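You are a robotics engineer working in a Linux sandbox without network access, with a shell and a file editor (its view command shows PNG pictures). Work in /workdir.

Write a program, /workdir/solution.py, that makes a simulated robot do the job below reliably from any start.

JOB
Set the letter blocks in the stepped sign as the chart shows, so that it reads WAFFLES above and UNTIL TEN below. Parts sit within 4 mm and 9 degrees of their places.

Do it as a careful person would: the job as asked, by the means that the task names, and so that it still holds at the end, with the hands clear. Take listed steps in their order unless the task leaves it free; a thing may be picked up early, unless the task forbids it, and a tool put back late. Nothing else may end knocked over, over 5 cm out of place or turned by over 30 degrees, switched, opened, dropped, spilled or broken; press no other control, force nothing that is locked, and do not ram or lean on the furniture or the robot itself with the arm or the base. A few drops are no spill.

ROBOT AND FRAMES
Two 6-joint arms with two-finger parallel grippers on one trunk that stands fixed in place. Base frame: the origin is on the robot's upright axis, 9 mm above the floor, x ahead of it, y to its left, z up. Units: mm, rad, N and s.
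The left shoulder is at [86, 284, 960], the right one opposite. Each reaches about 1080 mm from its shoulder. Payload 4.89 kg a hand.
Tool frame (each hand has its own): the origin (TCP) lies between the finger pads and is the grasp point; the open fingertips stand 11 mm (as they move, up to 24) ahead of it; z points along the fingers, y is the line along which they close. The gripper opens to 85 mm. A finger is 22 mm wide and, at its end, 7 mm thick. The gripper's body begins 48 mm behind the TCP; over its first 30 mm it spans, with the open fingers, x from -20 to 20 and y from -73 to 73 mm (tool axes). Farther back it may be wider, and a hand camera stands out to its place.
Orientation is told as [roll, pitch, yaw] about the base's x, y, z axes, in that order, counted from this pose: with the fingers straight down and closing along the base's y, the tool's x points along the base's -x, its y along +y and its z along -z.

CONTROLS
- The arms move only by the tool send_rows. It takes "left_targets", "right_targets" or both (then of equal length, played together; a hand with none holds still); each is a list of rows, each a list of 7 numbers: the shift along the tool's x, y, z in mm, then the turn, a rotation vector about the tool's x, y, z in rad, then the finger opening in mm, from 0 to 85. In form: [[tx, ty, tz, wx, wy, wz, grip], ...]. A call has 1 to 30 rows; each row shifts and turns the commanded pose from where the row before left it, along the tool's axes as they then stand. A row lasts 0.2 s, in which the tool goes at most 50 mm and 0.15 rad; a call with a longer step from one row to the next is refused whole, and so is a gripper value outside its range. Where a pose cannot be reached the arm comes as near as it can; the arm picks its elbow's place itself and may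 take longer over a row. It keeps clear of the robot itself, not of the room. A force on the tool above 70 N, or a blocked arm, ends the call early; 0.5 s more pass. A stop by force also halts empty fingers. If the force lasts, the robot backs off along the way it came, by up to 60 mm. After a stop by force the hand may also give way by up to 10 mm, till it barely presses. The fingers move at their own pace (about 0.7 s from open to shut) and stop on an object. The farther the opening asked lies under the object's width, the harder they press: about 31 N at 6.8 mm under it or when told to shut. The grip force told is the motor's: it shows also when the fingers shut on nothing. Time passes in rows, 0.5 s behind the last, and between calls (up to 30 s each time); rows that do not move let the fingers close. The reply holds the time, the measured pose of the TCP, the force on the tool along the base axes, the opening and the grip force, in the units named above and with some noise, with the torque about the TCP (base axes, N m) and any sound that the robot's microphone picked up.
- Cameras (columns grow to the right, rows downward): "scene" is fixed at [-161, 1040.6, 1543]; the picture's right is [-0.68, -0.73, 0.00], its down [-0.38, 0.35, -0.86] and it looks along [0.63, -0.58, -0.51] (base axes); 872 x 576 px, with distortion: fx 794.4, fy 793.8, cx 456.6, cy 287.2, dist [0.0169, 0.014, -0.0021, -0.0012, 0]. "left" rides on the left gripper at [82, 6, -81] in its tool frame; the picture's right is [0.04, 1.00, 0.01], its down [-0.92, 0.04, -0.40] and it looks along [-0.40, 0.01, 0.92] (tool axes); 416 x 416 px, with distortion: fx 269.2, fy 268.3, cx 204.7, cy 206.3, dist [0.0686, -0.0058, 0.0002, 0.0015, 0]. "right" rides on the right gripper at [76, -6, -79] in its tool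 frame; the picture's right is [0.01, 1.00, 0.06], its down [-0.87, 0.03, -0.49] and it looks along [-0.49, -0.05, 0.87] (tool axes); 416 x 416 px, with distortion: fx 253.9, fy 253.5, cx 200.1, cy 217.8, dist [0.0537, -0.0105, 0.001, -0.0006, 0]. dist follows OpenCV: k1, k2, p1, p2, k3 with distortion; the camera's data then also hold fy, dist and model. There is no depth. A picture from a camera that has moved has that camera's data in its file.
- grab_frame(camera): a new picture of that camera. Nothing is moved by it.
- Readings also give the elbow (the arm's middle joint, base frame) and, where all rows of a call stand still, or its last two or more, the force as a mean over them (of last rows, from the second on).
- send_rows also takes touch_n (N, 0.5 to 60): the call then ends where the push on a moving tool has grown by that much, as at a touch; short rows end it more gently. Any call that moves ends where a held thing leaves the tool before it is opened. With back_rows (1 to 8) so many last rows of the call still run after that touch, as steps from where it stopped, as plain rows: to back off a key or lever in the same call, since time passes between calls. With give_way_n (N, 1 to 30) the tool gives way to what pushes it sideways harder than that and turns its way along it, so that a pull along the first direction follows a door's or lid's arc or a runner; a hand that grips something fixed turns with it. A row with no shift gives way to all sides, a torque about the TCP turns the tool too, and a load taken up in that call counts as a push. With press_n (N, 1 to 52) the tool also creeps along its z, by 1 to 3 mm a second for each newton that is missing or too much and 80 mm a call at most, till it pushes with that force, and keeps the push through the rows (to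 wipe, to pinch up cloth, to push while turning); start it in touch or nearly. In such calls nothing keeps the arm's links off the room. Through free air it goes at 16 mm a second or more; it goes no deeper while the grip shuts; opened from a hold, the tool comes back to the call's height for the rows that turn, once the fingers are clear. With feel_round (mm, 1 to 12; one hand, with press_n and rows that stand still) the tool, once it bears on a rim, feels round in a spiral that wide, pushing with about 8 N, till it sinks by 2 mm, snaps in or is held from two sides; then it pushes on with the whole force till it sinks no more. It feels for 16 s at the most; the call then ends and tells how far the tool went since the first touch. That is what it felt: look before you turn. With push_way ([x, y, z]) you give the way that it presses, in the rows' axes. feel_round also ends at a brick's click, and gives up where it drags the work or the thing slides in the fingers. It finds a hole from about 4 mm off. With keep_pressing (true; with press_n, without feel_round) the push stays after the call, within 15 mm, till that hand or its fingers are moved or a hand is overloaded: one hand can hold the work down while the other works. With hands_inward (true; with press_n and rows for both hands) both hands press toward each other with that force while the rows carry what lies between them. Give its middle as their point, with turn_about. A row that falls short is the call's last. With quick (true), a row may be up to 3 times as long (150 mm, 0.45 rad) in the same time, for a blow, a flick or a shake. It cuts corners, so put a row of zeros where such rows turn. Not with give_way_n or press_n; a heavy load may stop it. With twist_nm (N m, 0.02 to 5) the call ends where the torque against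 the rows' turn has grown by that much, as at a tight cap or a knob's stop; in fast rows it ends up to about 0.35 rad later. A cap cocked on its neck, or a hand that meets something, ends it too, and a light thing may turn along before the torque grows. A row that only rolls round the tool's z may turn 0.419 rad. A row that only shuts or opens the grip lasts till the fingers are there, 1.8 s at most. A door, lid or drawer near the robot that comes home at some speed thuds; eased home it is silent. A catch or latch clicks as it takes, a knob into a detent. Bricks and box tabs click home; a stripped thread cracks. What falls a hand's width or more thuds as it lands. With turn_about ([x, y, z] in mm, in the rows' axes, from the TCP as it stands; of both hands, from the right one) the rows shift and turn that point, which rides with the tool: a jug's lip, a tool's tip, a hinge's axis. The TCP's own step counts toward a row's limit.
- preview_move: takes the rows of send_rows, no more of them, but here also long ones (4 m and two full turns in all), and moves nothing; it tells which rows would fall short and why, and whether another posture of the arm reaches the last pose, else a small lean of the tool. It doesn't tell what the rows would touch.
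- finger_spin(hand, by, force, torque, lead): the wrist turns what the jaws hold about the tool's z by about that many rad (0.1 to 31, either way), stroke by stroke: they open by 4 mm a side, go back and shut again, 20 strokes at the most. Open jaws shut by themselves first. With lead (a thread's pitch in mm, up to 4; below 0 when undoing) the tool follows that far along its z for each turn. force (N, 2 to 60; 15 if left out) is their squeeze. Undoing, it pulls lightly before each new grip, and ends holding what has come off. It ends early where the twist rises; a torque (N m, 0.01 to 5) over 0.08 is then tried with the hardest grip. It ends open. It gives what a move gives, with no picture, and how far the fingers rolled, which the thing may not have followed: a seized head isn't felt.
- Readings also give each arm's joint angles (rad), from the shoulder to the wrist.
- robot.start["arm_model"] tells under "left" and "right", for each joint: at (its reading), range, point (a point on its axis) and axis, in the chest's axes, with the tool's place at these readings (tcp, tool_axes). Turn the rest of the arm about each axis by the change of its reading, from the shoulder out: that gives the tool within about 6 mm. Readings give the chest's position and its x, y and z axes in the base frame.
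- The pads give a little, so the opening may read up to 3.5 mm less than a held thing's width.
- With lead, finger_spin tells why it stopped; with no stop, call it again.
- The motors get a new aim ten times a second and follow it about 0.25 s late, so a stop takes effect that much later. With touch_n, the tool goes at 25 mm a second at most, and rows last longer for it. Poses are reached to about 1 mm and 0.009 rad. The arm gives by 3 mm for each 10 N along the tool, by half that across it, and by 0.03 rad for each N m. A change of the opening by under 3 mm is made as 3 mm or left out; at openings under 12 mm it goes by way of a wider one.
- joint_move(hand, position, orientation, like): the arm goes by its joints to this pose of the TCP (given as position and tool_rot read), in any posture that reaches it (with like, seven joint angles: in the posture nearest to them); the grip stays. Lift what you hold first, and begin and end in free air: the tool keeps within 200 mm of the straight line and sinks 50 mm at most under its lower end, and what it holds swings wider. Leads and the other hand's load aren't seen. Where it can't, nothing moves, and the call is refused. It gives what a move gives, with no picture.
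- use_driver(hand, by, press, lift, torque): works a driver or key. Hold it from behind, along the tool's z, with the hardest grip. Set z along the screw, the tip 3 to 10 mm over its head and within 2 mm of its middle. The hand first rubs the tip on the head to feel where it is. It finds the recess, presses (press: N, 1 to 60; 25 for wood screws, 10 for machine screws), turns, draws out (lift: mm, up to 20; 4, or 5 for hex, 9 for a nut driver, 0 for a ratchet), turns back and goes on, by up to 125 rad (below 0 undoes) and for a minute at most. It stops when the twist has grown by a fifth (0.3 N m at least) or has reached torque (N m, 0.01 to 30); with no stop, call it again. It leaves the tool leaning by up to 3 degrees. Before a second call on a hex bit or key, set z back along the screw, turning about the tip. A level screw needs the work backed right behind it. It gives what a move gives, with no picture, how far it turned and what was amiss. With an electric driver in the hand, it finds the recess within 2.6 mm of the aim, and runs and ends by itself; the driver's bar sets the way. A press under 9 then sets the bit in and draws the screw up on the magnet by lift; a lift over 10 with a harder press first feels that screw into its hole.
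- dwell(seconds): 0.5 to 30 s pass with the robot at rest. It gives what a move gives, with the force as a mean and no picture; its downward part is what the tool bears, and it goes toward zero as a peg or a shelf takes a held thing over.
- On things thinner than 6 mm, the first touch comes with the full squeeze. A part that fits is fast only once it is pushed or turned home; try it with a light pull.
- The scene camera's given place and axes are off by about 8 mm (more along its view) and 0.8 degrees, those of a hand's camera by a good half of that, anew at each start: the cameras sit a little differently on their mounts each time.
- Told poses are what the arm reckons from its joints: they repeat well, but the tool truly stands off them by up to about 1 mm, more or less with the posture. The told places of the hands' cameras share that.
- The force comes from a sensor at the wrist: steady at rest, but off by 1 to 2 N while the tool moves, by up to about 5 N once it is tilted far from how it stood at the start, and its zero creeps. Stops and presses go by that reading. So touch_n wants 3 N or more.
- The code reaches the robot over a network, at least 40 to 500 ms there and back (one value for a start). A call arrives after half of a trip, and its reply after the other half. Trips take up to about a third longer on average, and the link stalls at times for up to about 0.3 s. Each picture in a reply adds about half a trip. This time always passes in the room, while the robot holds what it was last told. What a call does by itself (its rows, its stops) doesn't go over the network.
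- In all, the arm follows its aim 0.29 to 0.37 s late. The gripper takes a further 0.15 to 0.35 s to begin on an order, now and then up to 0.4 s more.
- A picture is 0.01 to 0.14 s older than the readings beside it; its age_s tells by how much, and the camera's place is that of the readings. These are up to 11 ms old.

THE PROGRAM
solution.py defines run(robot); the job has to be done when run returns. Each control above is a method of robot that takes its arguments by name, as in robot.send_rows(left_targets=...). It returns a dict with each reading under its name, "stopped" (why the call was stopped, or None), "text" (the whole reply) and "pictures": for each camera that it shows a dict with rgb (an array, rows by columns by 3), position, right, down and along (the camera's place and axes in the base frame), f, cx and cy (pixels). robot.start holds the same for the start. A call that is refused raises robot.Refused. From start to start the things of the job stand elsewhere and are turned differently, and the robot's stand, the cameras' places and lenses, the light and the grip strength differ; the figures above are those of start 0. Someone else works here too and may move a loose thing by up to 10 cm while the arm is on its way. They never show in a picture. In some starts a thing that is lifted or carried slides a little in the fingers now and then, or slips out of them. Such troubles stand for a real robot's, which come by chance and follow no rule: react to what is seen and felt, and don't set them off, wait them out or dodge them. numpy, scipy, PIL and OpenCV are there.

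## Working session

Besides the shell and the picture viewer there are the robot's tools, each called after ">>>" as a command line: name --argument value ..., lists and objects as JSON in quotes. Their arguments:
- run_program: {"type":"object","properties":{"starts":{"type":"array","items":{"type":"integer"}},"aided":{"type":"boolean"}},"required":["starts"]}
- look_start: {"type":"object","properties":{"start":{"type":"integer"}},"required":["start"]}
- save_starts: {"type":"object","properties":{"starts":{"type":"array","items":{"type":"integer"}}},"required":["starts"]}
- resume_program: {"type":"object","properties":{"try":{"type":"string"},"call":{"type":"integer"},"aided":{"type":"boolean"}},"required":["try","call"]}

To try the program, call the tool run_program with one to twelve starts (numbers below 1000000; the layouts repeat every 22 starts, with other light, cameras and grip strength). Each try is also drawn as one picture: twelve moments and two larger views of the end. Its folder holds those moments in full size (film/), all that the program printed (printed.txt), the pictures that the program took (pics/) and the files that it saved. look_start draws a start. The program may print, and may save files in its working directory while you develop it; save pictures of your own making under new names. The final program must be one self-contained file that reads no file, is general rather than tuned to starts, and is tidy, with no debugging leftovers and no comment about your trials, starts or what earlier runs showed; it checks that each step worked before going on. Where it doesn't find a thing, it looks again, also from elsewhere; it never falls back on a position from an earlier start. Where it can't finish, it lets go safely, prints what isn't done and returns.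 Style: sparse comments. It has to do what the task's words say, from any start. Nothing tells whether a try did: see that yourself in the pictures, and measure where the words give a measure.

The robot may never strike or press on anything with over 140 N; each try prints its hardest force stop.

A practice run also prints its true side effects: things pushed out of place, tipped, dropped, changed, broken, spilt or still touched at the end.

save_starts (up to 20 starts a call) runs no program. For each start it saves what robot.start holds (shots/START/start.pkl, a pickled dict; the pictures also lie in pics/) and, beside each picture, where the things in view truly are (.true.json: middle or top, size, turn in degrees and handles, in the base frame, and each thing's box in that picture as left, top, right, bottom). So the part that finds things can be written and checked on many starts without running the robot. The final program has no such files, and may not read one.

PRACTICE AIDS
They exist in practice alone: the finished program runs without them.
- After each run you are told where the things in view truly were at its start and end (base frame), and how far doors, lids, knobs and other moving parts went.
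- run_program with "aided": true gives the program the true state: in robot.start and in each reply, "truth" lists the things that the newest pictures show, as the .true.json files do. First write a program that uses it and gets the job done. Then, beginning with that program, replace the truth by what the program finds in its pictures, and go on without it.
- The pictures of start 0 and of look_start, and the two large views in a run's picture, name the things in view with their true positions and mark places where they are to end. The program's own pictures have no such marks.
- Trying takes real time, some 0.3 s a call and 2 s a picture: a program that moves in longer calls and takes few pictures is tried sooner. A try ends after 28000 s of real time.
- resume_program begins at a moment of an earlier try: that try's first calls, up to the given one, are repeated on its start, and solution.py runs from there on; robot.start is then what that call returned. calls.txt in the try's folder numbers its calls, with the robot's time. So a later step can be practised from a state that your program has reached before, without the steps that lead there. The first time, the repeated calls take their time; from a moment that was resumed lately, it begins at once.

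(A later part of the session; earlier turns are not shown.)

```bash
cd /workdir && cat src/p8_set.py
```

```text
# ---------------------------------------------------------------- setting the blocks

class Job(Scene):
    def __init__(self, robot):
        super().__init__(robot)
        self.move = None
        self.doubts = []
        self.tries = Counter()
        self.given_up = set()
        self.shunned = []

    def free_spots(self, block):
        """Well spread spots to put a block down on, the best first, and what speaks against each."""
        spots = self.table.spots(15, 45)
        space = np.min([box.distance(spots) for box in self.things(block) + self.racks + self.shunned], 0)
        reach = np.array([norm((spots - arm.shape.shoulder)[:, :2]) for arm in self.arms])
        costs = ramp(space, 75, 30) + ramp(self.table.inset(spots), 110, 45)
        chosen = []
        for index in np.argsort(costs + reach.sum(0) / 400):
            if space[index] > 34 and (norm(spots[chosen] - spots[index]) > 70).all():
                chosen.append(index)
        return spots[chosen[:24]], costs[chosen[:24]]

    def planner(self, block, *ignored):
        boxes = {arm: self.furniture(arm) + self.things(block, *ignored) + self.racks for arm in self.arms}
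        return Planner(block, boxes, *self.free_spots(block))

    def sight(self, block, view):
        """Makes sure that a loose block is where it is thought to be, and measures it closely."""
        evidence, before = self.evidence([view]), block.frame
        step, _ = climb(lambda steps: np.subtract(*evidence.sums(nudged(before, steps))),
                        np.zeros(3), (1.5, 1.5, 0.08), 2)
        fits = []
        for start in (before, nudged(before, step)):
            block.frame = start
            fits.append((evidence.outlined(block, self.blocks), block.frame))
        support, block.frame = max(fits, key=lambda fit: fit[0])
        distance, angle = difference(before, block.frame)
        log(f"see {distance:.1f} {angle:.2f} {support:.2f}")  # DEV
        if support < (0.75 if evidence.denies(block) else 0.55) or distance > 8 or angle > 0.4:
            self.loose.remove(block)
            raise Trouble("a block is not where it was", block.centre)

    def pick(self, move):
        arm, block = move.arm, move.block
        self.reach(arm, backed_off(nudged(block.frame, move.twist * Z) @ move.grip), move.opening)
        self.sight(block, arm.look())
        self.loose.remove(block)
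        tool = nudged(block.frame, move.twist * Z) @ move.grip
        near = shifted(tool, -28 * tool[:3, 2])
        met = arm.send(arm.line(near, 5) + arm.line(tool, 5, near), touch_n=6)
        if not met:
            arm.set_grip(SHUT)
        if met or abs(arm.gap - move.width) > 4:
            self.let_go(arm, max(arm.gap, move.opening) + 3 * (not met))
            raise Trouble("the fingers " + ("met something" if met else "missed a block"), block.centre)
        self.move = move._replace(grip=move.grip @ pose((inverse(tool) @ arm.tool)[:3, 3] * [1, 0, 1]))
        arm.follow(arm.line(lifted(arm.tool)))

    def carry(self, goal):
        """Brings the held block over its goal and looks at how it sits in the fingers."""
        arm, block, grip = self.move.arm, self.move.block, self.move.grip
        points = apply(inverse(grip), grid((-0.32, 0, 0.32), [0], (-0.38, -0.1, 0.15, 0.38)) * block.size)
        self.reach(arm, lifted(goal @ grip), load=np.column_stack([points, np.full(len(points), 8.0)]))
        if not arm.holds:
            raise Trouble("a block slipped out", arm.tool[:3, 3])
        view = arm.look()
        self.move = self.move._replace(grip=block.held(view, grip, arm.gap))
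        return view

    @staticmethod
    def let_go(arm, opening):
        arm.set_grip(opening)
        clear = shifted(arm.tool, -25 * arm.tool[:3, 2])
        arm.send(arm.line(clear, 13) + arm.line(backed_off(arm.tool), 20, clear))

    def put_down(self, goal):
        view = self.carry(goal)
        arm, block, tool = self.move.arm, self.move.block, goal @ self.move.grip
        points = grid(*goal[:2, 3:] + np.arange(-26, 27, 4), [self.table.height])
        pale, seen = view.at(view.pale, points)
        covered = np.sum(seen & (pale > 0.5) & ~hidden(self.things() + self.racks + [block.box], view.eye, points, 6))
        log(f"cov {covered}")  # DEV
        if covered > 15:
            self.shunned.append(Box(goal, block.size / 2))
            raise Trouble("something lies where a block was to go", goal[:3, 3])
        near = shifted(tool, 10 * Z)
        arm.send(arm.line(near, 5) + arm.line(shifted(tool, -8 * Z), 1.5, near), touch_n=4)
        log(f"down {(arm.tool - tool)[2, 3]:.1f}")  # DEV
        if (arm.tool - tool)[2, 3] > 22 or not arm.holds:
            raise Trouble("a block could not be put down", goal[:3, 3])
        block.frame = goal
        self.loose.append(block)
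        self.let_go(arm, self.move.width + Planner.PLAY)
        self.sight(block, arm.look())

    def set_aside(self):
        """Puts a block that is still in the fingers on a free spot."""
        if not (self.move and self.move.arm.holds):
            return False
        self.move.arm.rise()
        if self.move.arm.holds:
            self.tries["aside"] += 1
            self.put_down(self.planner(self.move.block).aside(self.move, self.tries["aside"] - 1))
        self.tries["aside"] = 0
        return True

    @staticmethod
    def work_in(arm, home):
        """Lowers the held block into its pocket, trying all round if it lands on the rim; tells whether it is in."""
        def height():
            return (arm.tool - home)[2, 3]

        shifts = grid(np.arange(-3, 4) * 1.5, np.arange(-2, 3) * 1.1)
        shifts = shifts[np.argsort(norm(shifts / (1.5 + 2 * norm(home[:2, 2]), 1)))[:17]]
        top, lift = height(), []
        for shift in shifts @ np.array([np.cross(Z, home[:3, 1]), home[:3, 1]]):
            above = shifted(home, shift + top * Z)
            arm.send(lift + [above] + arm.line(shifted(home, shift - 2 * Z), 1.5, above), touch_n=10)
            log(f"in {height():.1f}")  # DEV
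            if not (arm.holds and -5 < height() - POCKET[2] < 6):
                break
            top = max(height(), POCKET[2]) + 3
            lift = [shifted(arm.tool, (top - height()) * Z)] * 2
        if arm.holds and 2.5 < height() < POCKET[2] - 5:
            arm.send([arm.tool] * 8, press_n=9, push_way=(-home[2, :3]).tolist())
            log(f"PRESSED {height():.1f}")  # DEV
        return height() < POCKET[2] - 5

    def aim(self, view, least):
        held = Box(view.tool @ inverse(self.move.grip), self.move.block.size / 2)
        if not self.track_sign(view, least, [held]):
            raise Trouble("the sign is no longer where it was")

    def insert(self, index):
        arm, block = self.move.arm, self.move.block
        for _ in range(2):
            self.aim(self.carry(self.sign.seat(index)), 0.55 if self.tries[index] < 3 else 0.3)
            above = shifted(self.sign.seat(index) @ self.move.grip, (POCKET[2] + 7) * Z)
            arm.follow(arm.line(above, 5, shifted(above, (arm.tool - above)[2, 3] * Z)), touch_n=6)
            self.aim(arm.look(), 0.3)
            if self.work_in(arm, self.sign.seat(index) @ self.move.grip):
                break
            arm.rise()
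        else:
            raise Trouble("a block would not go into its pocket", arm.tool[:3, 3])
        self.let_go(arm, self.move.width + Planner.PLAY)
        block.frame = self.sign.seat(index)
        support = self.evidence([arm.look()]).outlined(block, self.blocks)
        log(f"ok {support:.2f}")  # DEV
        block.frame = self.sign.seat(index)
        if support < 0.4:
            self.loose.append(Block(block.frame, block.size))
            raise Trouble("a block did not stay in its pocket", block.centre)
        self.seated[index] = block

    def transfer(self, move, index=None):
        log(f"\n#{len(SPY.calls)} {move.block.letter}{index} {move.arm.name[0]} c{move.cost:.1f} w{move.width:.0f} t{np.degrees(np.arccos(-0.9999 * (move.goal @ move.grip)[2, 2])):.0f} tw{move.twist} {'F' if move.final else move.goal[:2, 3].round()}")  # DEV
        self.pick(move)
        if move.final and index is not None:
            self.insert(index)
        else:
            self.put_down(move.goal)

    def next_pockets(self):
        """The open pockets of the low row, else of the high one, whose blocks bar the hand from the low row."""
        pockets = [index for index in self.open_pockets() if index not in self.given_up]
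        return [index for index in pockets if index < len(LINES[0])] or pockets

    def is_clear(self, index):
        """Whether no loose block lies in or over a pocket."""
        shaft = Box(shifted(self.sign.seat(index), 20 * Z), BLOCK * self.sign.scale / 2 + 20 * Z)
        return all(sunk(block.frame[None], block.size, [shaft]) < 1 for block in self.loose)

    def suiting(self, *pockets):
        letters = {POCKETS[index][0] for index in pockets if self.tries[index] < 15}
        return [block for block in self.loose if block.letter in letters]

    def fill(self):
        """Moves a block into a pocket, or to a place from which it can go there."""
        for index in sorted(filter(self.is_clear, self.next_pockets()), key=lambda index: self.tries[index] // 5):
            moves = [self.planner(block).to_pocket(self.sign.seat(index)) for block in self.suiting(index)]
            if any(moves):
                self.tries[index] += 1
                self.transfer(min(filter(None, moves), key=lambda move: move.cost), index)
                return True
        return False

    def stand_free(self, blocks):
        """Moves the first of some blocks that can be taken to a free spot, and reads it there."""
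        for block in blocks:
            move = self.tries[block] < 3 and self.planner(block).to_view()
            if move:
                self.tries[block] += 1
                self.transfer(move)
                self.views = []
                self.read_blocks([block])
                return True
        return False

    def on_sign(self):
        return [block for block in self.loose if self.sign.boxes()[0].hides(block.centre, block.centre - 200 * Z)]

    def maybe_needed(self):
        return self.unread() if self.lacking() else []

    def clear_sign(self):
        return self.stand_free(self.on_sign())

    def turn_unread(self):
        return self.stand_free(self.maybe_needed())

    def make_room(self):
        """Moves a block that is needed later out of the way of one that can't be taken."""
        needed = self.suiting(*self.open_pockets())
        for index in filter(self.is_clear, self.next_pockets()):
            for block in self.suiting(index):
                others = sorted(needed, key=lambda other: norm(other.centre - block.centre))[1:7]
                groups = (others[count::-1] for count in range(len(others)))
                in_the_way = (group for group in groups if self.planner(block, *group).to_pocket(self.sign.seat(index)))
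                if self.stand_free(next(in_the_way, [])):
                    return True
        return False

    def take_back(self):
        """Counts the blocks round one that is stuck on the sign as not set, so that they are taken out."""
        for block in self.on_sign() if self.open_pockets() and self.tries["back"] < 3 else ():
            around = sorted(self.seated, key=lambda index: norm(self.seated[index].centre - block.centre))[:7]
            for group in (around[:count + 1] for count in range(len(around))):
                if self.planner(block, *map(self.seated.get, group)).to_view():
                    self.tries["back"] += 1
                    self.loose += map(self.seated.pop, group)
                    return True
        return False

    def slides(self, block):
        """The shifts along the table that nothing stands in the way of."""
        ways = turn((self.sign.state[3] + np.arange(48)[:, None] * np.pi / 24) * Z) @ X
        shifts = ways[:, None] * np.arange(0, 250, 8)[:, None]
        depths = sunk(shifted(block.frame, shifts.reshape(-1, 3)), block.size, self.things(block) + self.racks)
        free = depths.reshape(len(ways), -1) < min(depths[0] + 0.5, 4)
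        free &= self.table.inset(block.centre + shifts) >= min(self.table.inset(block.centre) - 1, 50)
        return shifts[:, 3::3][np.logical_and.accumulate(free, 1)[:, 3::3]]

    def drag(self, block, arm, tool, shift):
        log(f"\n#{len(SPY.calls)} DRAG {block.letter} {arm.name[0]}", block.centre.round(), shift.round(), tool[:3, 2])  # DEV
        before = block.centre
        self.reach(arm, backed_off(tool), OPEN)
        self.sight(block, arm.look())
        self.loose.remove(block)
        self.doubts += [block.centre, block.centre + shift]
        tool = shifted(tool, block.centre - before)
        near = shifted(tool, 12 * Z)
        arm.set_grip(SHUT)
        push = max(6 + arm.force[2], 1)
        met = arm.send(arm.line(near, 5) + arm.line(shifted(tool, -6 * Z), 1.5, near), touch_n=4)
        log(f"met {(arm.tool - tool)[2, 3]:.1f}", arm.force)  # DEV
        if met and (arm.tool - tool)[2, 3] < 10:
            arm.send([arm.tool] * 4 + arm.line(shifted(arm.tool, shift), max(4, norm(shift) / 25)),
                     press_n=push, push_way=(-tool[2, :3]).tolist())
            log(SPY.last["stopped"], arm.force, (arm.tool - tool)[:3, 3])  # DEV
        arm.rise()

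    def drag_out(self):
        """Drags a fallen block that the fingers can't get round over the table to where they can."""
        for block in self.suiting(*self.next_pockets()) + self.maybe_needed():
            fallen = block.box.corners()[:, 2].min() < self.table.height + 3 and abs(block.frame[2, 2]) < 0.99
            shifts = self.slides(block) if fallen and self.tries["drag", len(self.seated)] < 6 else []
            plan = len(shifts) and self.planner(block).drag(shifts)
            if plan:
                self.tries["drag", len(self.seated)] += 1
                self.drag(block, *plan)
                return True
        return False

    def search(self):
        """Looks over the whole table again; if that has not helped, gives up the pockets in hand."""
        if not self.next_pockets():
            return False
        self.tries["search", len(self.seated)] += 1
        if self.tries["search", len(self.seated)] > 2:
            self.given_up.update(self.next_pockets())
        else:
            self.loose = []
            self.survey_afresh()
        return True

    def read_back(self):
        """Reads the sign afresh; what is plainly not as it should be counts as not set."""
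        self.tries["reading"] += 1
        if self.tries["reading"] > 3:
            return False
        self.views = []
        self.seated = {index: Block(self.sign.seat(index), block.size) for index, block in self.seated.items()}
        self.read_blocks(list(self.seated.values()))
        evidence, fits = self.evidence(self.views), {index: copy.copy(block) for index, block in self.seated.items()}
        supports = {index: evidence.outlined(block, [*fits.values(), *self.loose]) for index, block in fits.items()}
        doubtful = [index for index, block in fits.items()
                    if (not self.sits_in(block, index) if block.letter else 0 < supports[index] < 0.4)]
        log("\nback", "".join(b.letter or "?" for _, b in sorted(self.seated.items())), len(self.views), doubtful, f"{min(supports.values(), default=0):.2f}", np.max([difference(b.frame, self.sign.seat(i)) for i, b in fits.items()], 0))  # DEV
        if len(doubtful) > 3 and self.tries["reading"] == 1:
            self.sign_lost = True
            return True
        for index in doubtful:
            self.loose.append(self.seated.pop(index))
            self.inspect(self.loose[-1].centre, self.loose[-1])
        self.note_seated()
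        return len(self.seated) < len(fits)

    def look_again(self):
        """Looks for the sign if it has moved, and over the places where something went amiss."""
        if self.sign_lost:
            self.find_sign_again()
        elif self.doubts:
            self.survey_afresh(self.doubts)
            self.doubts = []
        else:
            return False
        return True

    def work(self):
        """Again and again takes the first step that has something to do."""
        self.find_furniture()
        self.survey()
        log(len(self.views), "views", "".join(sorted(b.letter or "?" for b in self.loose)))  # DEV
        surveyed(self)  # DEV
        steps = (self.set_aside, self.look_again, self.clear_sign, self.fill, self.turn_unread, self.make_room,
                 self.drag_out, self.take_back, self.search, self.read_back)
        setbacks = 0
        for _ in range(150):
            try:
                if setbacks > 7 or not any(step() for step in steps):
                    return
                setbacks = 0
            except Exception as trouble:
                print("Setback:", trouble)
                assert isinstance(trouble, Trouble)  # DEV
                self.doubts += getattr(trouble, "places", [])
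                setbacks += 1

    def withdraw(self):
        """Puts down what is still held and takes both hands away from the work."""
        for step, *arguments in [(self.set_aside,)] * 3 + [(self.park, arm) for arm in self.arms] * 2:
            try:
                step(*arguments)
            except Trouble as trouble:
                print("While withdrawing:", trouble)
```

```bash
cd /workdir && cat src/p5_blocks.py
```

```text
# ---------------------------------------------------------------- the blocks

STANDING, LYING, ON_EDGE = np.eye(3), turn(-np.pi / 2 * X), turn(np.pi / 2 * Y)
HALF_TURNS = pose(axes=turn(np.pi * np.array([0 * X, Y, Z, X])))


# The strokes of each letter, in mm from the middle of the block's face.
STROKES = {
    "A": [[(-6.3, -5), (0, 19.3), (6.3, -5)], [(-4.5, 0.8), (4.5, 0.8)]],
    "E": [[(4, 19.3), (-2.7, 19.3), (-2.7, -5), (4, -5)], [(-2.7, 7.7), (2.7, 7.7)]],
    "F": [[(4.3, 19.3), (-2.7, 19.3), (-2.7, -5)], [(-2.7, 7.7), (2.8, 7.7)]],
    "H": [[(-5.3, 19.3), (-5.3, -5)], [(5.2, 19.3), (5.2, -5)], [(-5.3, 7.7), (5.2, 7.7)]],
    "I": [[(0, 19.3), (0, -5)]],
    "L": [[(-2.2, 19.3), (-2.2, -5), (5, -5)]],
    "M": [[(-7.7, -5), (-6.5, 19.3), (0, -5), (6.5, 19.3), (7.7, -5)]],
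    "N": [[(-5.3, -5), (-5.3, 19.3), (5, -5), (5, 19.3)]],
    "P": [[(-4.3, -5), (-4.3, 19.3), (2, 19.3), (5, 17), (5.6, 13), (5, 9), (2, 6.7), (-4.3, 6.7)]],
    "S": [[(5, 14), (3.5, 18), (0, 19.5), (-3.7, 18), (-4.8, 14), (-3, 10), (3, 4), (5, 0), (3.8, -3.7), (0, -5),
           (-3.7, -3.5), (-5.3, 0.5)]],
    "T": [[(-5, 19.3), (5, 19.3)], [(0, 19.3), (0, -5)]],
    "U": [[(-5.6, 19.3), (-5.6, 1), (-4, -3.5), (0, -5), (4, -3.5), (5.3, 1), (5.3, 19.3)]],
    "W": [[(-9, 19.3), (-5, -5), (0, 19.3), (5, -5), (9.3, 19.3)]],
}


def glyph(strokes):
    """The ink on a block's face, one pixel to the mm, with the rows running upward."""
    image = np.zeros((int(BLOCK[2]) * 8, int(BLOCK[0]) * 8), np.float32)
    cv2.polylines(image, [np.int32((stroke + BLOCK[::2] / 2) * 8) for stroke in strokes], False, 1.0, 24)
    return cv2.resize(image, None, fx=1 / 8, fy=1 / 8, interpolation=cv2.INTER_AREA)


def box_surface(counts):
    """Points spread over the faces of the cube from -1 to 1, their normals and their shares of a face."""
    points, normals, shares = [], [], []
    for axis, side in itertools.product(range(3), (-1, 1)):
        face = grid(*[[side] if other == axis else np.linspace(-1, 1, count) * (1 - 0.5 / count)
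                      for other, count in enumerate(counts)])
        points += list(face)
        normals += [np.eye(3)[axis]] * len(face)
        shares += [1 / len(face)] * len(face)
    return np.array(points), np.array(normals), np.array(shares)


SURFACE, NORMALS, SHARES = box_surface((4, 2, 5))
RIDGES = along_edges([(a, b) for a, b in itertools.combinations(CORNERS * BLOCK / 2, 2) if sum(a == b) == 2], 5, 3)


def sunk(frames, size, boxes):
    """How deep a block would be inside the boxes in each pose."""
    return -room(apply(frames, SURFACE * size / 2), np.zeros(len(SURFACE)), boxes, 0.0)


class Block:
    """A block, with the odds of each letter in each of the four ways that its box may be turned."""

    FACE = grid(np.arange(-21.5, 22), [-BLOCK[1] / 2], np.arange(-13.5, 14))[:, ::-1].reshape(44, 28, 3) / BLOCK
    FIELD = grid((-10, 10), [-BLOCK[1] / 2], (-7, 20)) / BLOCK
    GLYPHS = np.dstack([glyph(strokes)[::way, ::way] for way in (1, -1) for strokes in STROKES.values()])

    def __init__(self, frame, size):
        self.frame, self.size = frame, size
        self.odds = np.zeros((4, len(STROKES))) + ((frame @ HALF_TURNS)[:, 2, 2:3] > 0.9)
        self.sharpness = np.zeros(4)
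        self.views_read = weakref.WeakSet()

    @property
    def centre(self):
        return self.frame[:3, 3]

    @property
    def box(self):
        return Box(self.frame, self.size / 2)

    @property
    def upright(self):
        return abs(self.frame[2, 2]) > 0.9

    @property
    def lead(self):
        return np.ptp(np.sort(self.odds, None)[-2:])

    @property
    def letter(self):
        return list(STROKES)[np.argmax(self.odds[0])] if self.lead > 8 else None

    def edges(self, view, reach, blockers=()):
        """Matches the rounded edges that face the camera."""
        core, eye = self.size / 2 - ROUNDING, self.box.local(view.eye)
        segments = []
        for a, b in itertools.combinations(CORNERS, 2):
            facing = (a * eye - core)[a == b]
            if len(facing) == 2 and facing.max() > ROUNDING:
                outward = (a + b) / 2
                outward[a == b] *= unit(np.ones(2) if facing.min() > 0 else np.abs(facing[::-1]))
                segments.append(np.array([a, b]) * core + ROUNDING * outward)
        return Edges(view, self.frame, *along_edges(segments, 2.0, 0.8), reach, blockers=blockers)

    def refine(self, views, blockers=(), askew=False):
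        """Shifts and turns the block, on its base unless it lies askew, till its edges fit; tells how many do."""
        spread = np.array([2, 2, 2 * askew, 0.1 * askew, 0.1 * askew, 0.1])

        def residuals(step, matches, width):
            frame = moved(self.frame, step * spread)
            return np.concatenate([edges.residuals(frame, width=width) for edges in matches] + [step])

        for reach in (5, 3, 2) if askew else (3, 2):
            matches = [self.edges(view, reach, blockers) for view in views]
            step = least_squares(residuals, np.zeros(6), args=(matches, 0.3 * reach), ftol=2e-4).x
            self.frame = moved(self.frame, step * spread)
        weights = [edges.sought + 1 for edges in matches]
        return np.average([edges.support(self.frame) for edges in matches], weights=weights)

    def held(self, view, grip, gap):
        """Measures how the block sits in the fingers, and returns the grip as it really is."""
        bare = copy.copy(view)
        bare.clear = np.ones_like(view.clear)
        fingers = [Box(view.tool @ pose((0, side * (gap / 2 + 6.2), fingertip(gap) - 30)), (11, 5, 30))
                   for side in (1, -1)]
        spread, step = np.array([0.6, 1.0, 0.3, 0.005]), np.zeros(4)

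        def frame(step):
            step = step * spread
            return view.tool @ pose(step[:3], turn(step[3] * Y)) @ inverse(grip)

        def residuals(step, edges, width):
            return np.concatenate([0.6 * edges.residuals(frame(step), width=width), step])

        for reach in (4, 2):
            self.frame = frame(step)
            edges = self.edges(bare, reach, fingers)
            step = least_squares(residuals, step, args=(edges, 0.3 * reach)).x
        self.frame = frame(step)
        log("held", (step * spread)[:3] @ grip[:3, :3].T, f"{step[3] * spread[3]:.3f} {edges.support(self.frame):.2f}")  # DEV
        return inverse(self.frame) @ view.tool

    def legibility(self, way, eyes, blockers):
        """About how many pixels a mm of one face takes up, seen from each eye."""
        frame = self.frame @ HALF_TURNS[way]
        corners = apply(frame, self.FIELD * self.size)
        rays = corners.mean(0) - eyes
        facing = unit(rays) @ frame[:3, 1]
        return 260 * facing / norm(rays) * (facing > 0.2) * ~hidden(blockers, eyes[..., None, :], corners, 2).any(-1)

    def misfits(self, view, frame):
        """How badly each letter, upright and upside down, and a bare face fit the picture of a face."""
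        pixels = view.project(apply(frame, self.FACE * self.size))
        face = sample(view.rgb, pixels).mean(2) + 1
        ink = 1 - face / cv2.morphologyEx(face, cv2.MORPH_CLOSE, np.ones((1, 21)), borderType=cv2.BORDER_REPLICATE)
        slope = np.array([pixels[23, 14], pixels[22, 15]]) - pixels[22, 14]
        misfits = []
        for blur in (0.6, 0.9, 1.3):
            kernel = np.exp(-0.5 * (norm(grid(range(-9, 10), range(-9, 10)) @ slope) / blur) ** 2).reshape(19, 19)
            glyphs = cv2.filter2D(self.GLYPHS, -1, kernel / kernel.sum(), borderType=cv2.BORDER_CONSTANT)
            for row, column in itertools.product(range(5), range(1, 4)):
                part = glyphs[row:row + 44, column:column + 28].reshape(ink.size, -1)
                shared, own = ink.ravel() @ part, (part ** 2).sum(0)
                depth = np.clip(shared / own, 0.55, 1.1)
                misfits.append(depth ** 2 * own - 2 * depth * shared)
        bare = (ink ** 2).sum() + 1.0
        return bare + np.min(misfits, 0).reshape(2, -1), bare

    def read(self, view, blockers):
        if view in self.views_read or not view.shows(view.project(self.box.corners(-2))).all():
            return
        self.views_read.add(view)
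        way = 0 if self.box.local(view.eye)[1] < 0 else 2
        sharpness = self.legibility(way, view.eye, blockers)
        seen = Block(self.frame @ HALF_TURNS[way], self.size)
        if sharpness < 0.15 or seen.refine([view], blockers) < 0.5:
            return
        lettered, bare = self.misfits(view, seen.frame)
        weight = 60 * min(sharpness, 0.7) ** 1.5
        if lettered.min() < 0.35 * bare or lettered.min() > bare:
            self.odds[way:way + 2] += weight * np.log(bare / lettered)
        self.sharpness[way:way + 2] = max(self.sharpness[way], sharpness)
        likeliest = np.argmax(self.odds.max(1))
        order = np.arange(4) ^ likeliest
        self.frame = self.frame @ HALF_TURNS[likeliest]
        self.odds, self.sharpness = self.odds[order], self.sharpness[order]


class Evidence:
    """What some views tell of where blocks are: above 0 where they show a block, below where they don't."""

    def __init__(self, views, table, chart, sign, racks):
        self.views, self.table, self.chart, self.sign, self.racks = views, table, chart, sign, racks
        self.size, self.solids = BLOCK * sign.scale, sign.boxes()
        self.suspects = []
        self.maps = []
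        for view in views:
            free, wooden = view.clear.astype(np.uint8), np.zeros(view.clear.shape, np.uint8)
            for box in chart.boxes():
                view.paint(free, box.corners(6), 0)
            for box in self.solids + racks:
                view.paint(wooden, box.corners())
            backed = table.inset(view.ground(table.height)) > 8
            self.maps.append(np.float32((view.pale * backed - 2 * view.bare - 0.4 * view.brown * wooden) * free))

    def explain(self, block):
        for view, image in zip(self.views, self.maps):
            view.paint(image, block.box.corners(1 + norm(block.centre - view.eye) / 400), 0)

    def at(self, view, image, points):
        values, seen = view.at(image, points)
        middle = points.reshape(-1, 3).mean(0)
        near = [box for box in self.solids if box.hides(view.eye, middle, norm(points - middle).max())]
        return values * (seen & ~hidden(near, view.eye, points, 1.0))

    def sums(self, frames):
        """For block poses, the area (in block faces) that speaks for each and that which speaks against."""
        points = apply(frames, SURFACE * self.size / 2)
        areas = SHARES * (NORMALS @ (self.size[1] / self.size)) / 2
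        sums = np.zeros((2, len(frames)))
        for view, image in zip(self.views, self.maps):
            if view.shows(view.project(points[::10, ::5])).any():
                rays = frames[:, :3, 3] - view.eye
                weights = areas * np.abs(np.einsum("nij,ni->nj", frames[:, :3, :3], unit(rays)) @ NORMALS.T)
                values = self.at(view, image, points) * weights * np.minimum(1, (300 / norm(rays)) ** 2)[:, None]
                sums += np.maximum(values, 0).sum(1), np.maximum(-values, 0).sum(1)
        return sums

    def best_near(self, spot, axes, base):
        """The likeliest pose near a spot for a block that rests in this way at this height."""
        height = base + np.abs(axes[2]) @ self.size / 2

        def frames(rows):
            return flat_pose(rows[..., 0], rows[..., 1], height, rows[..., 2]) @ pose(axes=axes)

        def score(rows):
            return np.subtract(*self.sums(frames(rows)))

        tries = grid(spot[0] + np.arange(-10, 11, 5), spot[1] + np.arange(-10, 11, 5), np.arange(8) * np.pi / 8)
        best, value = climb(score, tries[np.argmax(score(tries))], (2.5, 2.5, 0.2), 3)
        return value, frames(best)

    def denies(self, block):
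        (pro,), (contra,) = self.sums(block.frame[None])
        return contra > 0.5 * pro + 0.03

    def rests(self, spot):
        """The ways in which a block can rest at a spot, and the heights that it rests at."""
        if any(rack.distance(spot * [1, 1, 0] + rack.frame[2, 3] * Z) < 0 for rack in self.racks):
            return [(STANDING, self.table.height + GROOVE_HEIGHT), (LYING, self.table.height + RACK_HEIGHT)]
        return [(axes, self.table.height) for axes in (STANDING, LYING, ON_EDGE)]

    def paleness(self, points):
        return sum(self.at(view, image, points) * np.minimum(1, (300 / norm(points - view.eye)) ** 2)
                   for view, image in zip(self.views, self.maps))

    def find(self, spots, known):
        """The blocks that rest over these spots, besides the known ones; what else is pale goes to the suspects."""
        for block in known:
            self.explain(block)
        over_sign = spots[self.solids[0].distance(spots) < 2]
        seeds = np.vstack([spots + height * Z for height in (7, 25, 40)]
                          + [over_sign + height * Z for height in (55, 70, 85, 102)])
        found = []
        while len(seeds):
            values = self.paleness(seeds)
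            seeds, values = seeds[values > 0.5], values[values > 0.5]
            crowd = (norm((seeds[:, None] - seeds)[..., :2]) < 12) @ values
            if crowd.max(initial=0) < 6:
                break
            near = norm((seeds - seeds[np.argmax(crowd)])[:, :2]) < 12
            spot = np.average(seeds, 0, near * values ** 2)
            fits = sorted((self.best_near(spot, *rest) for rest in self.rests(spot)), key=lambda fit: -fit[0])
            for block in (Block(frame, self.size) for value, frame in fits if value > 0.3):
                if (not self.denies(block) and sunk(block.frame[None], self.size, self.solids) < 2
                        and self.outlined(block, known + found) > (0.4 if block.upright else 0.55)):
                    found.append(block)
                    self.explain(block)
                    break
            else:
                self.suspects.append(spot)
            seeds = seeds[~near]
        return found

    def lined(self, frames, grains):
        """For block poses, how well the edges that face the cameras run along edges in the pictures."""
        ridges = RIDGES[0] * (self.size - 0.6) / BLOCK
        points, ahead, total = apply(frames, ridges), apply(frames, ridges + RIDGES[1]), 0.0
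        for view, grain in zip(self.views, grains):
            facing = (apply(inverse(frames), [view.eye]) * np.sign(ridges) * (RIDGES[1] == 0) > self.size / 2).any(-1)
            angles = 2 * heading(view.project(ahead) - view.project(points))
            values, seen = view.at(grain, points)
            seen &= facing & ~hidden(self.solids, view.eye, points)
            total = total + np.mean((values[..., 0] * np.cos(angles) + values[..., 1] * np.sin(angles) - 0.2) * seen, 1)
        return total

    def find_askew(self, spot, known):
        """The block near a point, in whatever way it lies, or None."""
        for block in known:
            self.explain(block)
        points = spot + grid(*[np.arange(-36, 37, 4)] * 3)
        values = self.paleness(points) * (points[:, 2] > self.table.height)
        if values.max() < 1.5:
            return None
        start = pose(points[values > 0.7 * values.max()].mean(0))
        solids = self.sign.walls() + self.table.boxes() + [block.box for block in known]
        solids += [Box(box.frame, box.half - 5) for box in self.chart.boxes()]
        grains = [view.grain() for view in self.views]

        def score(frames):
            return np.subtract(*self.sums(frames)) - 0.1 * sunk(frames, self.size, solids)

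        def settled(row, weight):
            def merits(rows):
                frames = moved(start, rows)
                return score(frames) + self.lined(frames, grains) - weight * rows[:, 2]

            return moved(start, climb(merits, row, [5] * 3 + [0.25] * 3, 3)[0])

        def fitted(frame):
            block = Block(frame, self.size)
            support, (value,) = self.outlined(block, known, True), score(block.frame[None])
            sound = value > 0.1 if support > 0.8 else support > 0.6 and value > 0.3 and not self.denies(block)
            return support + 0.3 * value, sound, block

        tries = grid([0], [0], [0], *[np.linspace(-1.4, 1.4, 8)] * 3)
        tries = tries[np.argsort(-score(moved(start, tries)))[:48:4]]
        fits = [fitted(settled(*pair)) for pair in zip(tries, itertools.cycle((0, 0.02, 0.04)))]
        fits += [fitted(seat) for seat in map(self.sign.seat, range(len(POCKETS))) if norm(seat[:3, 3] - spot) < 45]
        for steps in np.random.default_rng(0).normal(size=(12, 4, 6)) * ([3] * 3 + [0.15] * 3):
            fits.sort(key=lambda fit: -fit[0])
            fits += [fitted(moved(block.frame, step)) for (_, _, block), step in zip(fits, steps)]
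        _, sound, block = max(fits, key=lambda fit: fit[0])
        log("askew", spot.round(), np.round([_], 2), np.round([self.outlined(copy.copy(block), known, True)], 2))  # DEV
        return block if sound else None

    def outlined(self, block, blocks, askew=False):
        """Fits a block to its edges in the nearest views and tells how well they bear it out."""
        views = [view for view in self.views if view.shows(view.project(block.centre), 10)]
        views.sort(key=lambda view: norm(view.eye - block.centre))
        blockers = self.solids + [other.box for other in blocks if other is not block]
        return block.refine(views[:5], blockers, askew) if views else 0.0
```

```bash
cd /workdir && cat src/p6_arm.py
```

```text
# ---------------------------------------------------------------- moving an arm

OPEN, SHUT = 85.0, 0.0


class Arm:
    FINGER_SPARE, HAND_SPARE = 1.0, 6.0

    def __init__(self, robot, name):
        self.robot, self.name = robot, name
        self.shape = Kinematics(robot.start["arm_model"][name], np.array(robot.start["chest position"]))
        self.camera = Camera()
        self.note(robot.start)
        self.grip, self.link_spare = OPEN, 12.0
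        self.view = self.look()
        self.window = ndimage.binary_erosion(self.view.clear, iterations=25)
        self.told_mount = inverse(self.tool) @ self.view.told
        lens, along = self.told_mount[:3, 3], self.told_mount[:3, 2]
        self.hand_balls = np.array(
            [(0, y, -68, 22) for y in (-25, 0, 25)] + [(0, y, -92, 26) for y in (-22, 22)]
            + [(0, 0, z, 41) for z in (-112, -135)] + [(-44, y, z, 19) for y in (-10, 10) for z in (-104, -124)]
            + [(*(lens - 14 * along), 24), (*(lens * 0.7 - 50 * Z), 16)], float)

    @property
    def mount(self):
        return self.told_mount @ self.camera.mount(self.camera.correction)

    @property
    def posture(self):
        return self.shape.solve(self.tool)[0]

    @property
    def holds(self):
        return self.grip == SHUT and self.gap > 5

    def note(self, reply):
        axes = Rotation.from_euler("xyz", reply[self.name + "_tool_rot"]).as_matrix() @ FINGERS_DOWN
        self.tool = pose(reply[self.name + "_position"], axes)
        self.gap = float(reply[self.name + "_finger_gap"])
        self.force = np.array(reply[self.name + "_contact_force"], float)

    def look(self):
        picture = self.robot.grab_frame(camera=self.name)["pictures"][self.name]
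        return View(picture, self.camera, self.tool, self.gap)

    def balls(self, postures, gap, load=None):
        """Centres and radii, with room to spare, of balls for the hand with its load and for the links."""
        groups = [finger_balls(gap) + [0, 0, 0, self.FINGER_SPARE], self.hand_balls + [0, 0, 0, self.HAND_SPARE]]
        hand = np.vstack(groups if load is None else groups + [load])
        links, radii = self.shape.link_balls(postures)
        return (apply(self.shape.tool_pose(postures), hand[:, :3]), hand[:, 3]), (links, radii + self.link_spare)

    def clearance(self, postures, boxes, gap, load=None):
        """The room that the hand and the links have in each posture."""
        return np.array([room(*balls, boxes) for balls in self.balls(postures, gap, load)])

    def outline(self, posture):
        """Boxes round the arm in a posture, for the other arm to keep off."""
        axes = turn(posture[0] * Z)
        return [Box.between(pose(axes=axes), (centres @ axes - radii[:, None]).min(0) - 10,
                            (centres @ axes + radii[:, None]).max(0) + 10)
                for centres, radii in self.balls(posture, OPEN)]

    def send(self, tools, grip=None, **options):
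        """Sends one row for each pose and tells why the arm stopped, if it did."""
        self.grip = self.grip if grip is None else float(np.clip(grip, SHUT, OPEN))
        for first in range(0, len(tools), 30):
            part = np.array([self.tool, *tools[first:first + 30]])
            steps = inverse(part[:-1]) @ part[1:]
            rows = np.column_stack([steps[:, :3, 3], Rotation.from_matrix(steps[:, :3, :3]).as_rotvec(),
                                    np.full(len(steps), self.grip)])
            try:
                reply = self.robot.send_rows(**{self.name + "_targets": rows.tolist()}, **options)
            except self.robot.Refused as refusal:
                raise Trouble(f"a move was refused: {refusal}") from None
            self.note(reply)
            if reply["stopped"]:
                return reply["stopped"]
        return None

    def line(self, goal, step=25.0, start=None):
        """Poses along a straight line, drawn in where they are out of reach."""
        start = self.tool if start is None else start
        swing = Rotation.from_matrix(start[:3, :3].T @ goal[:3, :3]).as_rotvec()
        shift = goal[:3, 3] - start[:3, 3]
        count = int(max(norm(shift) / step, norm(swing) / 0.13)) + 1
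        shares = np.arange(1, count + 1)[:, None] / count
        tools = pose(start[:3, 3] + shares * shift, start[:3, :3] @ turn(shares * swing))
        return list(self.shape.tool_pose(self.shape.solve(tools)[0]))

    def follow(self, tools, grip=None, **options):
        """Goes through poses in free air and makes sure that the hand has arrived."""
        way = [self.tool, *tools]
        stopped = self.send(tools, grip, **options)
        if stopped and "blocked" in stopped:
            passed = np.argmin([np.dot(difference(self.tool, tool), (1, 300)) for tool in way])
            back = way[max(passed - 1, 0)::-1]
            self.send(self.line(back[0]) + back)
            self.link_spare += 15
        elif not stopped and norm(self.force) > 15:
            # Rows count from the commanded pose, which lies beyond what the hand has met.
            met, self.tool = self.tool, tools[-1]
            stopped = self.send(self.line(met)) or "it met something"
        distance, angle = difference(self.tool, tools[-1])
        if not stopped and (distance > 3 or angle > 0.03):
            self.send([self.tool] * 3)
            distance, angle = difference(self.tool, tools[-1])
        if stopped or distance > 8 or angle > 0.08:
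            why = stopped.split(";")[0].split(": ")[-1] if stopped else "it fell short"
            raise Trouble(f"the {self.name} hand stopped: {why}", self.tool[:3, 3])

    def rise(self):
        """Lifts the hand off whatever it touches."""
        self.send(self.line(lifted(self.tool), 15))

        self.send([self.tool] * 2, opening)

    def route(self, goal, boxes, gap, load=None):
        """Tool poses along a clear way to a posture, or None."""
        start = self.posture
        ends = self.clearance(np.array([start, goal]), boxes, gap, load)
        rises = [np.array([0, -up - back / 2, back, 0, 0, 0])
                 for back in (0, 0.5, 1.0) for up in (0, 0.05, 0.1, 0.18, 0.3)]
        pairs = sorted(itertools.product(rises, repeat=2), key=lambda pair: -pair[0][1] - pair[1][1])
        for first, second in pairs:
            corners = [start, start + first, goal + second, goal]
            postures = np.vstack([start] + [self.leg(a, b) for a, b in zip(corners, corners[1:]) if (a != b).any()])
            tools = self.shape.tool_pose(postures)
            if (postures[:, 1] < min(-0.6, start[1])).any() or (postures[:, 2] > 2.7).any():
                continue
            travel = np.concatenate([[0], np.cumsum(norm(np.diff(tools[:, :3, 3], axis=0)))])
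            wanted = np.minimum(ends[0, 0] + 0.15 * travel, ends[0, 1] + 0.15 * (travel[-1] - travel))
            hand, links = self.clearance(postures, boxes, gap, load)
            if (hand >= np.minimum(20, wanted) - 2).all() and links.min() >= min(0, ends[1].min()) - 3:
                return list(tools[2::2]) + [tools[-1]]
        return None

    def leg(self, start, end):
        """Postures from one to another, two for each row, with a halt at the end."""
        shares = np.linspace(0, 1, 13)
        tools = self.shape.tool_pose(start + shares[:, None] * (end - start))
        steps = inverse(tools[:-1]) @ tools[1:]
        effort = np.maximum(norm(steps[:, :3, 3]) / 42, Rotation.from_matrix(steps[:, :3, :3]).magnitude() / 0.135)
        effort = np.concatenate([[0], np.cumsum(np.maximum(effort, np.abs(end - start)[:3].max() / 12 / 0.14))])
        shares = np.interp(np.linspace(0, effort[-1], 2 * int(effort[-1] + 1) + 1), effort, shares)
        return start + np.concatenate([shares[1:], [1, 1]])[:, None] * (end - start)

    def viewpoints(self, target, distances, slants):
        """Camera poses that show a point and that the arm can take, with their postures."""
        rows = grid(np.arange(16) * np.pi / 8, np.radians(slants), np.arange(10) * np.pi / 5, (0, 0.35), distances)
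        axes = turn(rows[:, :1] * Z) @ turn(rows[:, 1:2] * Y) @ turn(rows[:, 2:3] * Z) @ FINGERS_DOWN
        cameras = pose(target - rows[:, 4:] * axes[:, :, 2], axes @ turn(rows[:, 3:4] * X))
        tools = cameras @ inverse(self.mount)
        postures, fine = self.shape.solve(tools)
        elbow, pitch, roll = postures[:, 2:5].T
        fine &= (tools[:, 2, 2] < -0.5) & (elbow > 0.3) & (pitch < 0.5) & (np.abs(roll) < 0.8)
        return cameras[fine], postures[fine]

    def would_show(self, cameras, points):
        """Whether each point would be well inside the picture from each camera pose, with the fingers open."""
        local = apply(inverse(cameras), points)
        return (local[..., 2] > 50) & (sample(self.window, self.view.pixels(local)) > 0.5)


# ---------------------------------------------------------------- planning how to move a block

LIFT = 65.0
Move = namedtuple("Move", "cost block arm grip width opening twist goal final")


def lifted(tools):
    return shifted(tools, LIFT * Z)


def backed_off(tools):
    along = tools[..., :3, 2]
    return shifted(tools, -LIFT * along + 40 * (1 + along[..., 2:]) * Z)


class Planner:
    """Finds a chain of moves that brings a block to a goal, by way of free places on the table if need be."""

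    PLAY = 11.0
    RESTS = pose(axes=turn(np.pi / 2 * np.array([0 * X, Y, -Y, X, -X, 2 * Y])))

    def __init__(self, block, boxes, spots, spot_costs):
        self.block, self.size, self.boxes, self.spots, self.spot_costs = block, block.size, boxes, spots, spot_costs
        self.free_standing = abs(block.frame[2, 2]) > 0.99 and block.centre[2] - spots[0, 2] < self.size[2] / 2 + 3
        usual = list(self.usual_grips())
        if not np.isfinite(self.adopt(usual)).any() and not self.free_standing:
            odd = list(self.odd_grips())
            self.adopt(usual + [odd[index] for index in np.argsort(self.adopt(odd))[:40]])

    def usual_grips(self):
        """Rows of the fingertips' middle, their way, the closing axis, a cost and whether they may come askew."""
        size, axis = self.size, np.eye(3)
        for (closing, entry), side, tilt in itertools.product(
                itertools.permutations(range(3), 2), (1, -1), np.radians(np.arange(-60, 61, 7.5))):
            along = turn(tilt * axis[closing]) @ axis[entry] * -side
            tip = side * size / 2 * axis[entry] + along * (20 - 7 * abs(tilt))
            beyond = tip * np.sign(along) + 11 * np.abs(np.cross(axis[closing], along)) - (size / 2 - 2.5)
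            tip -= np.sign(along) * np.maximum(beyond, 0) * (np.abs(along) > 0.45)
            cost = (0.6, 0.0, 1.0)[closing] + 0.4 * (entry != 2 or side != 1)
            yield tip, along, closing, cost, cost == 0
        # Grips on an upper corner reach farthest.
        for side, tilt in itertools.product((1, -1), np.radians(np.arange(30, 57, 3.75))):
            along = turn(side * tilt * Y) @ -Z
            yield size * (side / 4, 0, 0.5) + along * (17 - 7 * tilt), along, 1, 1.6, True

    def odd_grips(self):
        """Shallow grips all round the block, for where only a part of it can be got at."""
        for closing, axis in enumerate(np.eye(3)):
            halves = (self.size / 2 - ROUNDING) * (1 - axis)
            face = grid(*[np.arange(0.5 - half, half) if half else [0] for half in halves])
            for along in turn(np.arange(48)[:, None] * np.pi / 24 * axis) @ np.roll(axis, 1):
                across = np.cross(axis, along)
                for aside, area in itertools.product(np.arange(-27, 28, 2), (45, 80, 140)):
                    depths = np.sort(face[np.abs(face @ across - aside) < 11] @ along)
                    if len(depths) > area and depths[area] - depths[0] < 14:
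                        yield aside * across + depths[area] * along, along, closing, 1 + 100 / area, False

    def adopt(self, rows):
        """Takes these grips, each both ways round, as the ones to plan with, and tells what each costs at present."""
        tips, alongs, closing, self.grip_costs, self.twistable = (np.repeat(column, 2, 0) for column in zip(*rows))
        ways, self.widths = np.eye(3)[closing] * np.tile([[1], [-1]], (len(rows), 1)), self.size[closing]
        axes = np.stack([np.cross(ways, alongs), ways, alongs], -1)
        self.grips = pose(tips - fingertip(self.widths)[:, None] * alongs, axes)
        costs = np.min([self.costs(arm, self.block.frame[None])[0] for arm in self.boxes], 0) + self.grip_costs
        return costs.reshape(-1, 2).min(1)

    def opening(self, width, twist):
        return min(OPEN, width + self.PLAY + self.size[0] * abs(np.sin(twist)))

    def strain(self, arm, tools, width, opening):
        """How awkward it is to take hold or let go in each tool pose; endless where it can't be done."""
        costs = np.arccos(np.clip(-tools[:, 2, 2], -1, 1))
        for poses, gap, short in ((tools, opening, -1.5), (tools, width, 0), (shifted(tools, 20 * Z), width, -0.5),
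                                  (shifted(tools, -25 * tools[:, :3, 2]), opening, 1),
                                  (lifted(tools), width, 25), (backed_off(tools), opening, 25)):
            postures, fine = arm.shape.solve(poses, short)
            costs[~fine] = np.inf
            fine = np.isfinite(costs)
            if fine.any():
                hand, links = arm.clearance(postures[fine], self.boxes[arm], gap)
                costs[fine] += np.where(np.minimum(hand, links) > 0, 0.08, np.inf) * (
                    0.01 + 2 * ramp(hand, 8, 0) + 2 * ramp(links, 40, 0) + ramp(postures[fine, 2], 0.5, 0.16)
                    + ramp(np.abs(postures[fine, 5]), 2.6, 2.95))
        return costs

    def costs(self, arm, frames, wanted=True, twist=0.0):
        """The strain of each wanted grip on a block in each pose."""
        tools = frames[:, None] @ self.grips
        costs = np.full(tools.shape[:2], np.inf)
        for width in self.size:
            chosen = wanted & (self.widths == width) & (tools[..., 2, 2] < -0.45) & (np.abs(tools[..., 2, 1]) < 0.75)
            if chosen.any():
                costs[chosen] = self.strain(arm, tools[chosen], width, self.opening(width, twist))
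        return costs

    def places(self, count, rests):
        """Block poses on the first free spots, and what speaks against each."""
        rows = grid(range(len(self.spots[:count])), np.arange(12) * np.pi / 6, range(rests))
        numbers, rests = rows[:, 0].astype(int), self.RESTS[rows[:, 2].astype(int)]
        frames = flat_pose(*self.spots[numbers].T, rows[:, 1]) @ rests
        return shifted(frames, np.abs(rests[:, 2, :3]) @ self.size[:, None] / 2 * Z), self.spot_costs[numbers]

    def to_pocket(self, seat):
        ends = {arm: self.costs(arm, seat[None], self.grip_costs == 0) for arm in self.boxes}
        best = min(end.min() for end in ends.values())
        ends = {arm: np.where(end < best + 0.45, 2 * end, np.inf) for arm, end in ends.items()}
        return self.first_move(seat[None], ends, True)

    def to_places(self, goals, costs):
        return self.first_move(goals, {arm: self.costs(arm, goals) + costs[:, None] for arm in self.boxes}, False)

    def to_view(self):
        """Toward a place where the block stands upright and faces the robot."""
        goals, costs = self.places(12, 1)
        return self.to_places(goals, costs + goals[:, 0, 3] / 200 - goals[:, 0, 1])

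    def aside(self, move, skip):
        """A goal for a block that is already held, on none of the first spots that are to be skipped."""
        goals, costs = self.places(24, 6)
        costs = costs + self.strain(move.arm, goals @ move.grip, move.width, move.opening) + 2 * (goals[:, 2, 2] < 0.9)
        goals, costs = goals.reshape(len(self.spots), -1, 4, 4), costs.reshape(len(self.spots), -1)
        spots = np.flatnonzero(costs.min(1) < costs.min() + 1.5)
        if not len(spots):
            raise Trouble("there is no room to put a block down")
        spot = spots[skip % len(spots)]
        return goals[spot, np.argmin(costs[spot])]

    def drag(self, shifts):
        """An arm, a pose of its shut fingertips on the block and a shift after which it can be taken, or None."""
        frame = self.block.frame
        grips = sum(np.isfinite(self.costs(arm, shifted(frame, shifts))).sum(1) for arm in self.boxes)
        order = np.argsort(norm(shifts) / 60 - np.log1p(np.minimum(grips, 20)))
        top = np.eye(3)[np.argmax(np.abs(frame[2, :3]))]
        points = np.unique(grid(*[(-0.25, 0, 0.25)] * 3) * (1 - top), axis=0) + top * np.sign(frame[2, :3]) / 2
        rows = grid(np.arange(16) * np.pi / 8, np.radians((3, 13, 23, 33, 45)), np.arange(4) * np.pi / 2)
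        axes = turn(rows[:, :1] * Z) @ turn(rows[:, 1:2] * Y) @ turn(rows[:, 2:] * Z) @ FINGERS_DOWN
        lowest = -np.sign(axes[:, 2].round(3)) * (11, 7.5, fingertip(SHUT))
        tools = (pose(apply(frame, points * self.size)[:, None], axes) @ pose(-lowest)).reshape(-1, 4, 4)
        off_centre = np.repeat(norm(points), len(axes))
        starts = {arm: self.strain(arm, tools, SHUT, SHUT) + 3 * off_centre for arm in self.boxes}
        for shift, (arm, costs) in itertools.product(shifts[order[grips[order] > 0][:80]], starts.items()):
            fine = np.flatnonzero(np.isfinite(costs))
            for share in np.linspace(1, 0, int(norm(shift) / 15) + 1, endpoint=False):
                if len(fine):
                    fine = fine[np.isfinite(self.strain(arm, shifted(tools[fine], share * shift), SHUT, SHUT))]
            if len(fine):
                return arm, tools[fine[np.argmin(costs[fine])]], shift
        return None

    def first_move(self, goals, ends, exact):
        """The first move of the shortest chain; ends holds each arm's strain for each goal and grip.

        Fingers that come askew turn a standing block as they shut. That extends the reach but is not exact.
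        """
        block = self.block
        twists = sorted(np.arange(-6, 7) / 8, key=abs) if self.free_standing else [0.0]
        picks = {arm: self.grip_costs + np.vstack([
            self.costs(arm, nudged(block.frame, twist * Z)[None], self.twistable | (twist == 0), twist) + 8 * abs(twist)
            for twist in twists]) for arm in self.boxes}
        tables = {}
        for stage, (count, rests) in enumerate([(24, 1), (9, 6), (9, 6), (9, 6), (0, 0)]):
            moves = []
            for arm, end in ends.items():
                totals = picks[arm] + end.min(0)
                if exact and stage == 0:
                    totals[int(block.frame[2, 2] > 0.9999):] = np.inf
                twist, grip = np.unravel_index(np.argmin(totals), totals.shape)
                width = self.widths[grip]
                moves.append(Move(totals.min(), block, arm, self.grips[grip], width, self.opening(width, twists[twist]),
                                  twists[twist], goals[np.argmin(end[:, grip])], stage == 0))
            move = min(moves, key=lambda move: move.cost)
            if np.isfinite(move.cost):
                return move
            if not count or not all(np.isfinite(list(costs.values())).any() for costs in (picks, ends)):
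                return None
            goals, costs = self.places(count, rests)
            if rests not in tables:
                tables[rests] = {arm: self.costs(arm, goals) for arm in self.boxes}
            onward = np.min([(table + self.grip_costs + ends[arm].min(0)).min(1)
                             for arm, table in tables[rests].items()], 0)
            ends = {arm: table + (onward + costs + 3)[:, None] for arm, table in tables[rests].items()}
```

```bash
cd /workdir && cat replay.py calls.py; ls runs/028_start2009/pics | head -8; ls runs/028_start2009/pics | tail -4; cat runs/028_start2009/pics/$(ls runs/028_start2009/pics | grep json | sed -n 20p)
```

```text
"""replay a recorded run through a solution file: python3 replay.py RUN [own]"""
import sys,importlib.util
from calls import *
class End(BaseException): pass
class Replay:
    class Refused(Exception): pass
    def __init__(s,run,stop=None): s.start,s.C=load(run);s.i=0;s.stop=stop or len(s.C)
    def nxt(s,kind):
        if s.i>=s.stop: raise End('end')
        c=s.C[s.i];s.i+=1
        if c[0]!=kind: raise End(f'diverged at {s.i}')
        return c
    def send_rows(s,**k):
        c=s.nxt('send')
        for n in k:
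            if 'targets' in n and (n not in c[1] or np.shape(k[n])!=np.shape(c[1][n]) or np.abs(np.subtract(k[n],c[1][n])).max()>3): raise End(f'rows differ at {s.i}')
        return c[2]
    def grab_frame(s,camera): return s.nxt('grab')[2]
def replay(run,stop=None,own=True):
    spec=importlib.util.spec_from_file_location('sol',f'/workdir/runs/{run}/solution.py' if own else '/workdir/solution.py');m=importlib.util.module_from_spec(spec);spec.loader.exec_module(m)
    import os;os.chdir('/workdir/tmp')
    try: m.run(Replay(run,stop))
    except End as e: print(e)
    os.chdir('/workdir')
    return m
import sys,pickle
from util import *
def load(run):
    import glob
    st,C=pickle.load(open(f'/workdir/runs/{run}/calls.pkl','rb'))
    F=sorted([f for f in glob.glob(f'/workdir/runs/{run}/pics/*.png') if '/000_' not in f],key=lambda f:int(f.split('/')[-1].split('_')[0]))
    G=[c for c in C if c[0]=='grab'];assert len(G)==len(F),(len(G),len(F))
    for c,f in zip(G,F): c[2]['pictures'][c[1]]['rgb']=np.ascontiguousarray(cv2.imread(f)[...,::-1])
    return st,C
if __name__=='__main__':
    st,C=load(sys.argv[1]);a,b=int(sys.argv[2]),int(sys.argv[3]);ims=[]
    for i,(k,arg,r) in list(enumerate(C,1))[a-1:b]:
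        if k=='grab': ims.append(label(r['pictures'][arg]['rgb'][...,::-1],f'{i}{arg[0]}'));
        if len(sys.argv)>4: continue
        if k=='grab': print(i,'grab',arg);continue
        n='left' if 'left_targets' in arg else 'right';R=np.array(arg[n+'_targets'])
        print(i,n[0],len(R),R[:,:3].sum(0).round(2),R[-1,6].round(),{k:v for k,v in arg.items() if 'targ' not in k} or '',r['time'],np.array(r[n+'_position']),np.array(r[n+'_tool_rot']),np.array(r[n+'_contact_force']),r[n+'_finger_gap'],(r['stopped'] or '')[:70])
    if ims: cv2.imwrite('tmp/m.png',mont(ims,min(len(ims),4 if len(ims)<13 else 6),2 if len(ims)<3 else 1 if len(ims)<13 else .7))
000_left.json
000_left.png
000_right.json
000_right.png
000_scene.json
000_scene.png
001_left.json
001_left.png
993_left.json
993_left.png
995_left.json
995_left.png
{"position": [691.4, -170.8, 1072.4], "right": [0.2909, 0.9521, 0.094], "down": [0.8932, -0.3055, 0.33], "along": [0.3429, -0.0121, -0.9393], "f": 265.9, "cx": 209.6, "cy": 213.2, "fy": 267.2, "dist": [0.0501, -0.0119, -0.0007, -0.0005, 0], "model": "radial", "age_s": 0.02}
```

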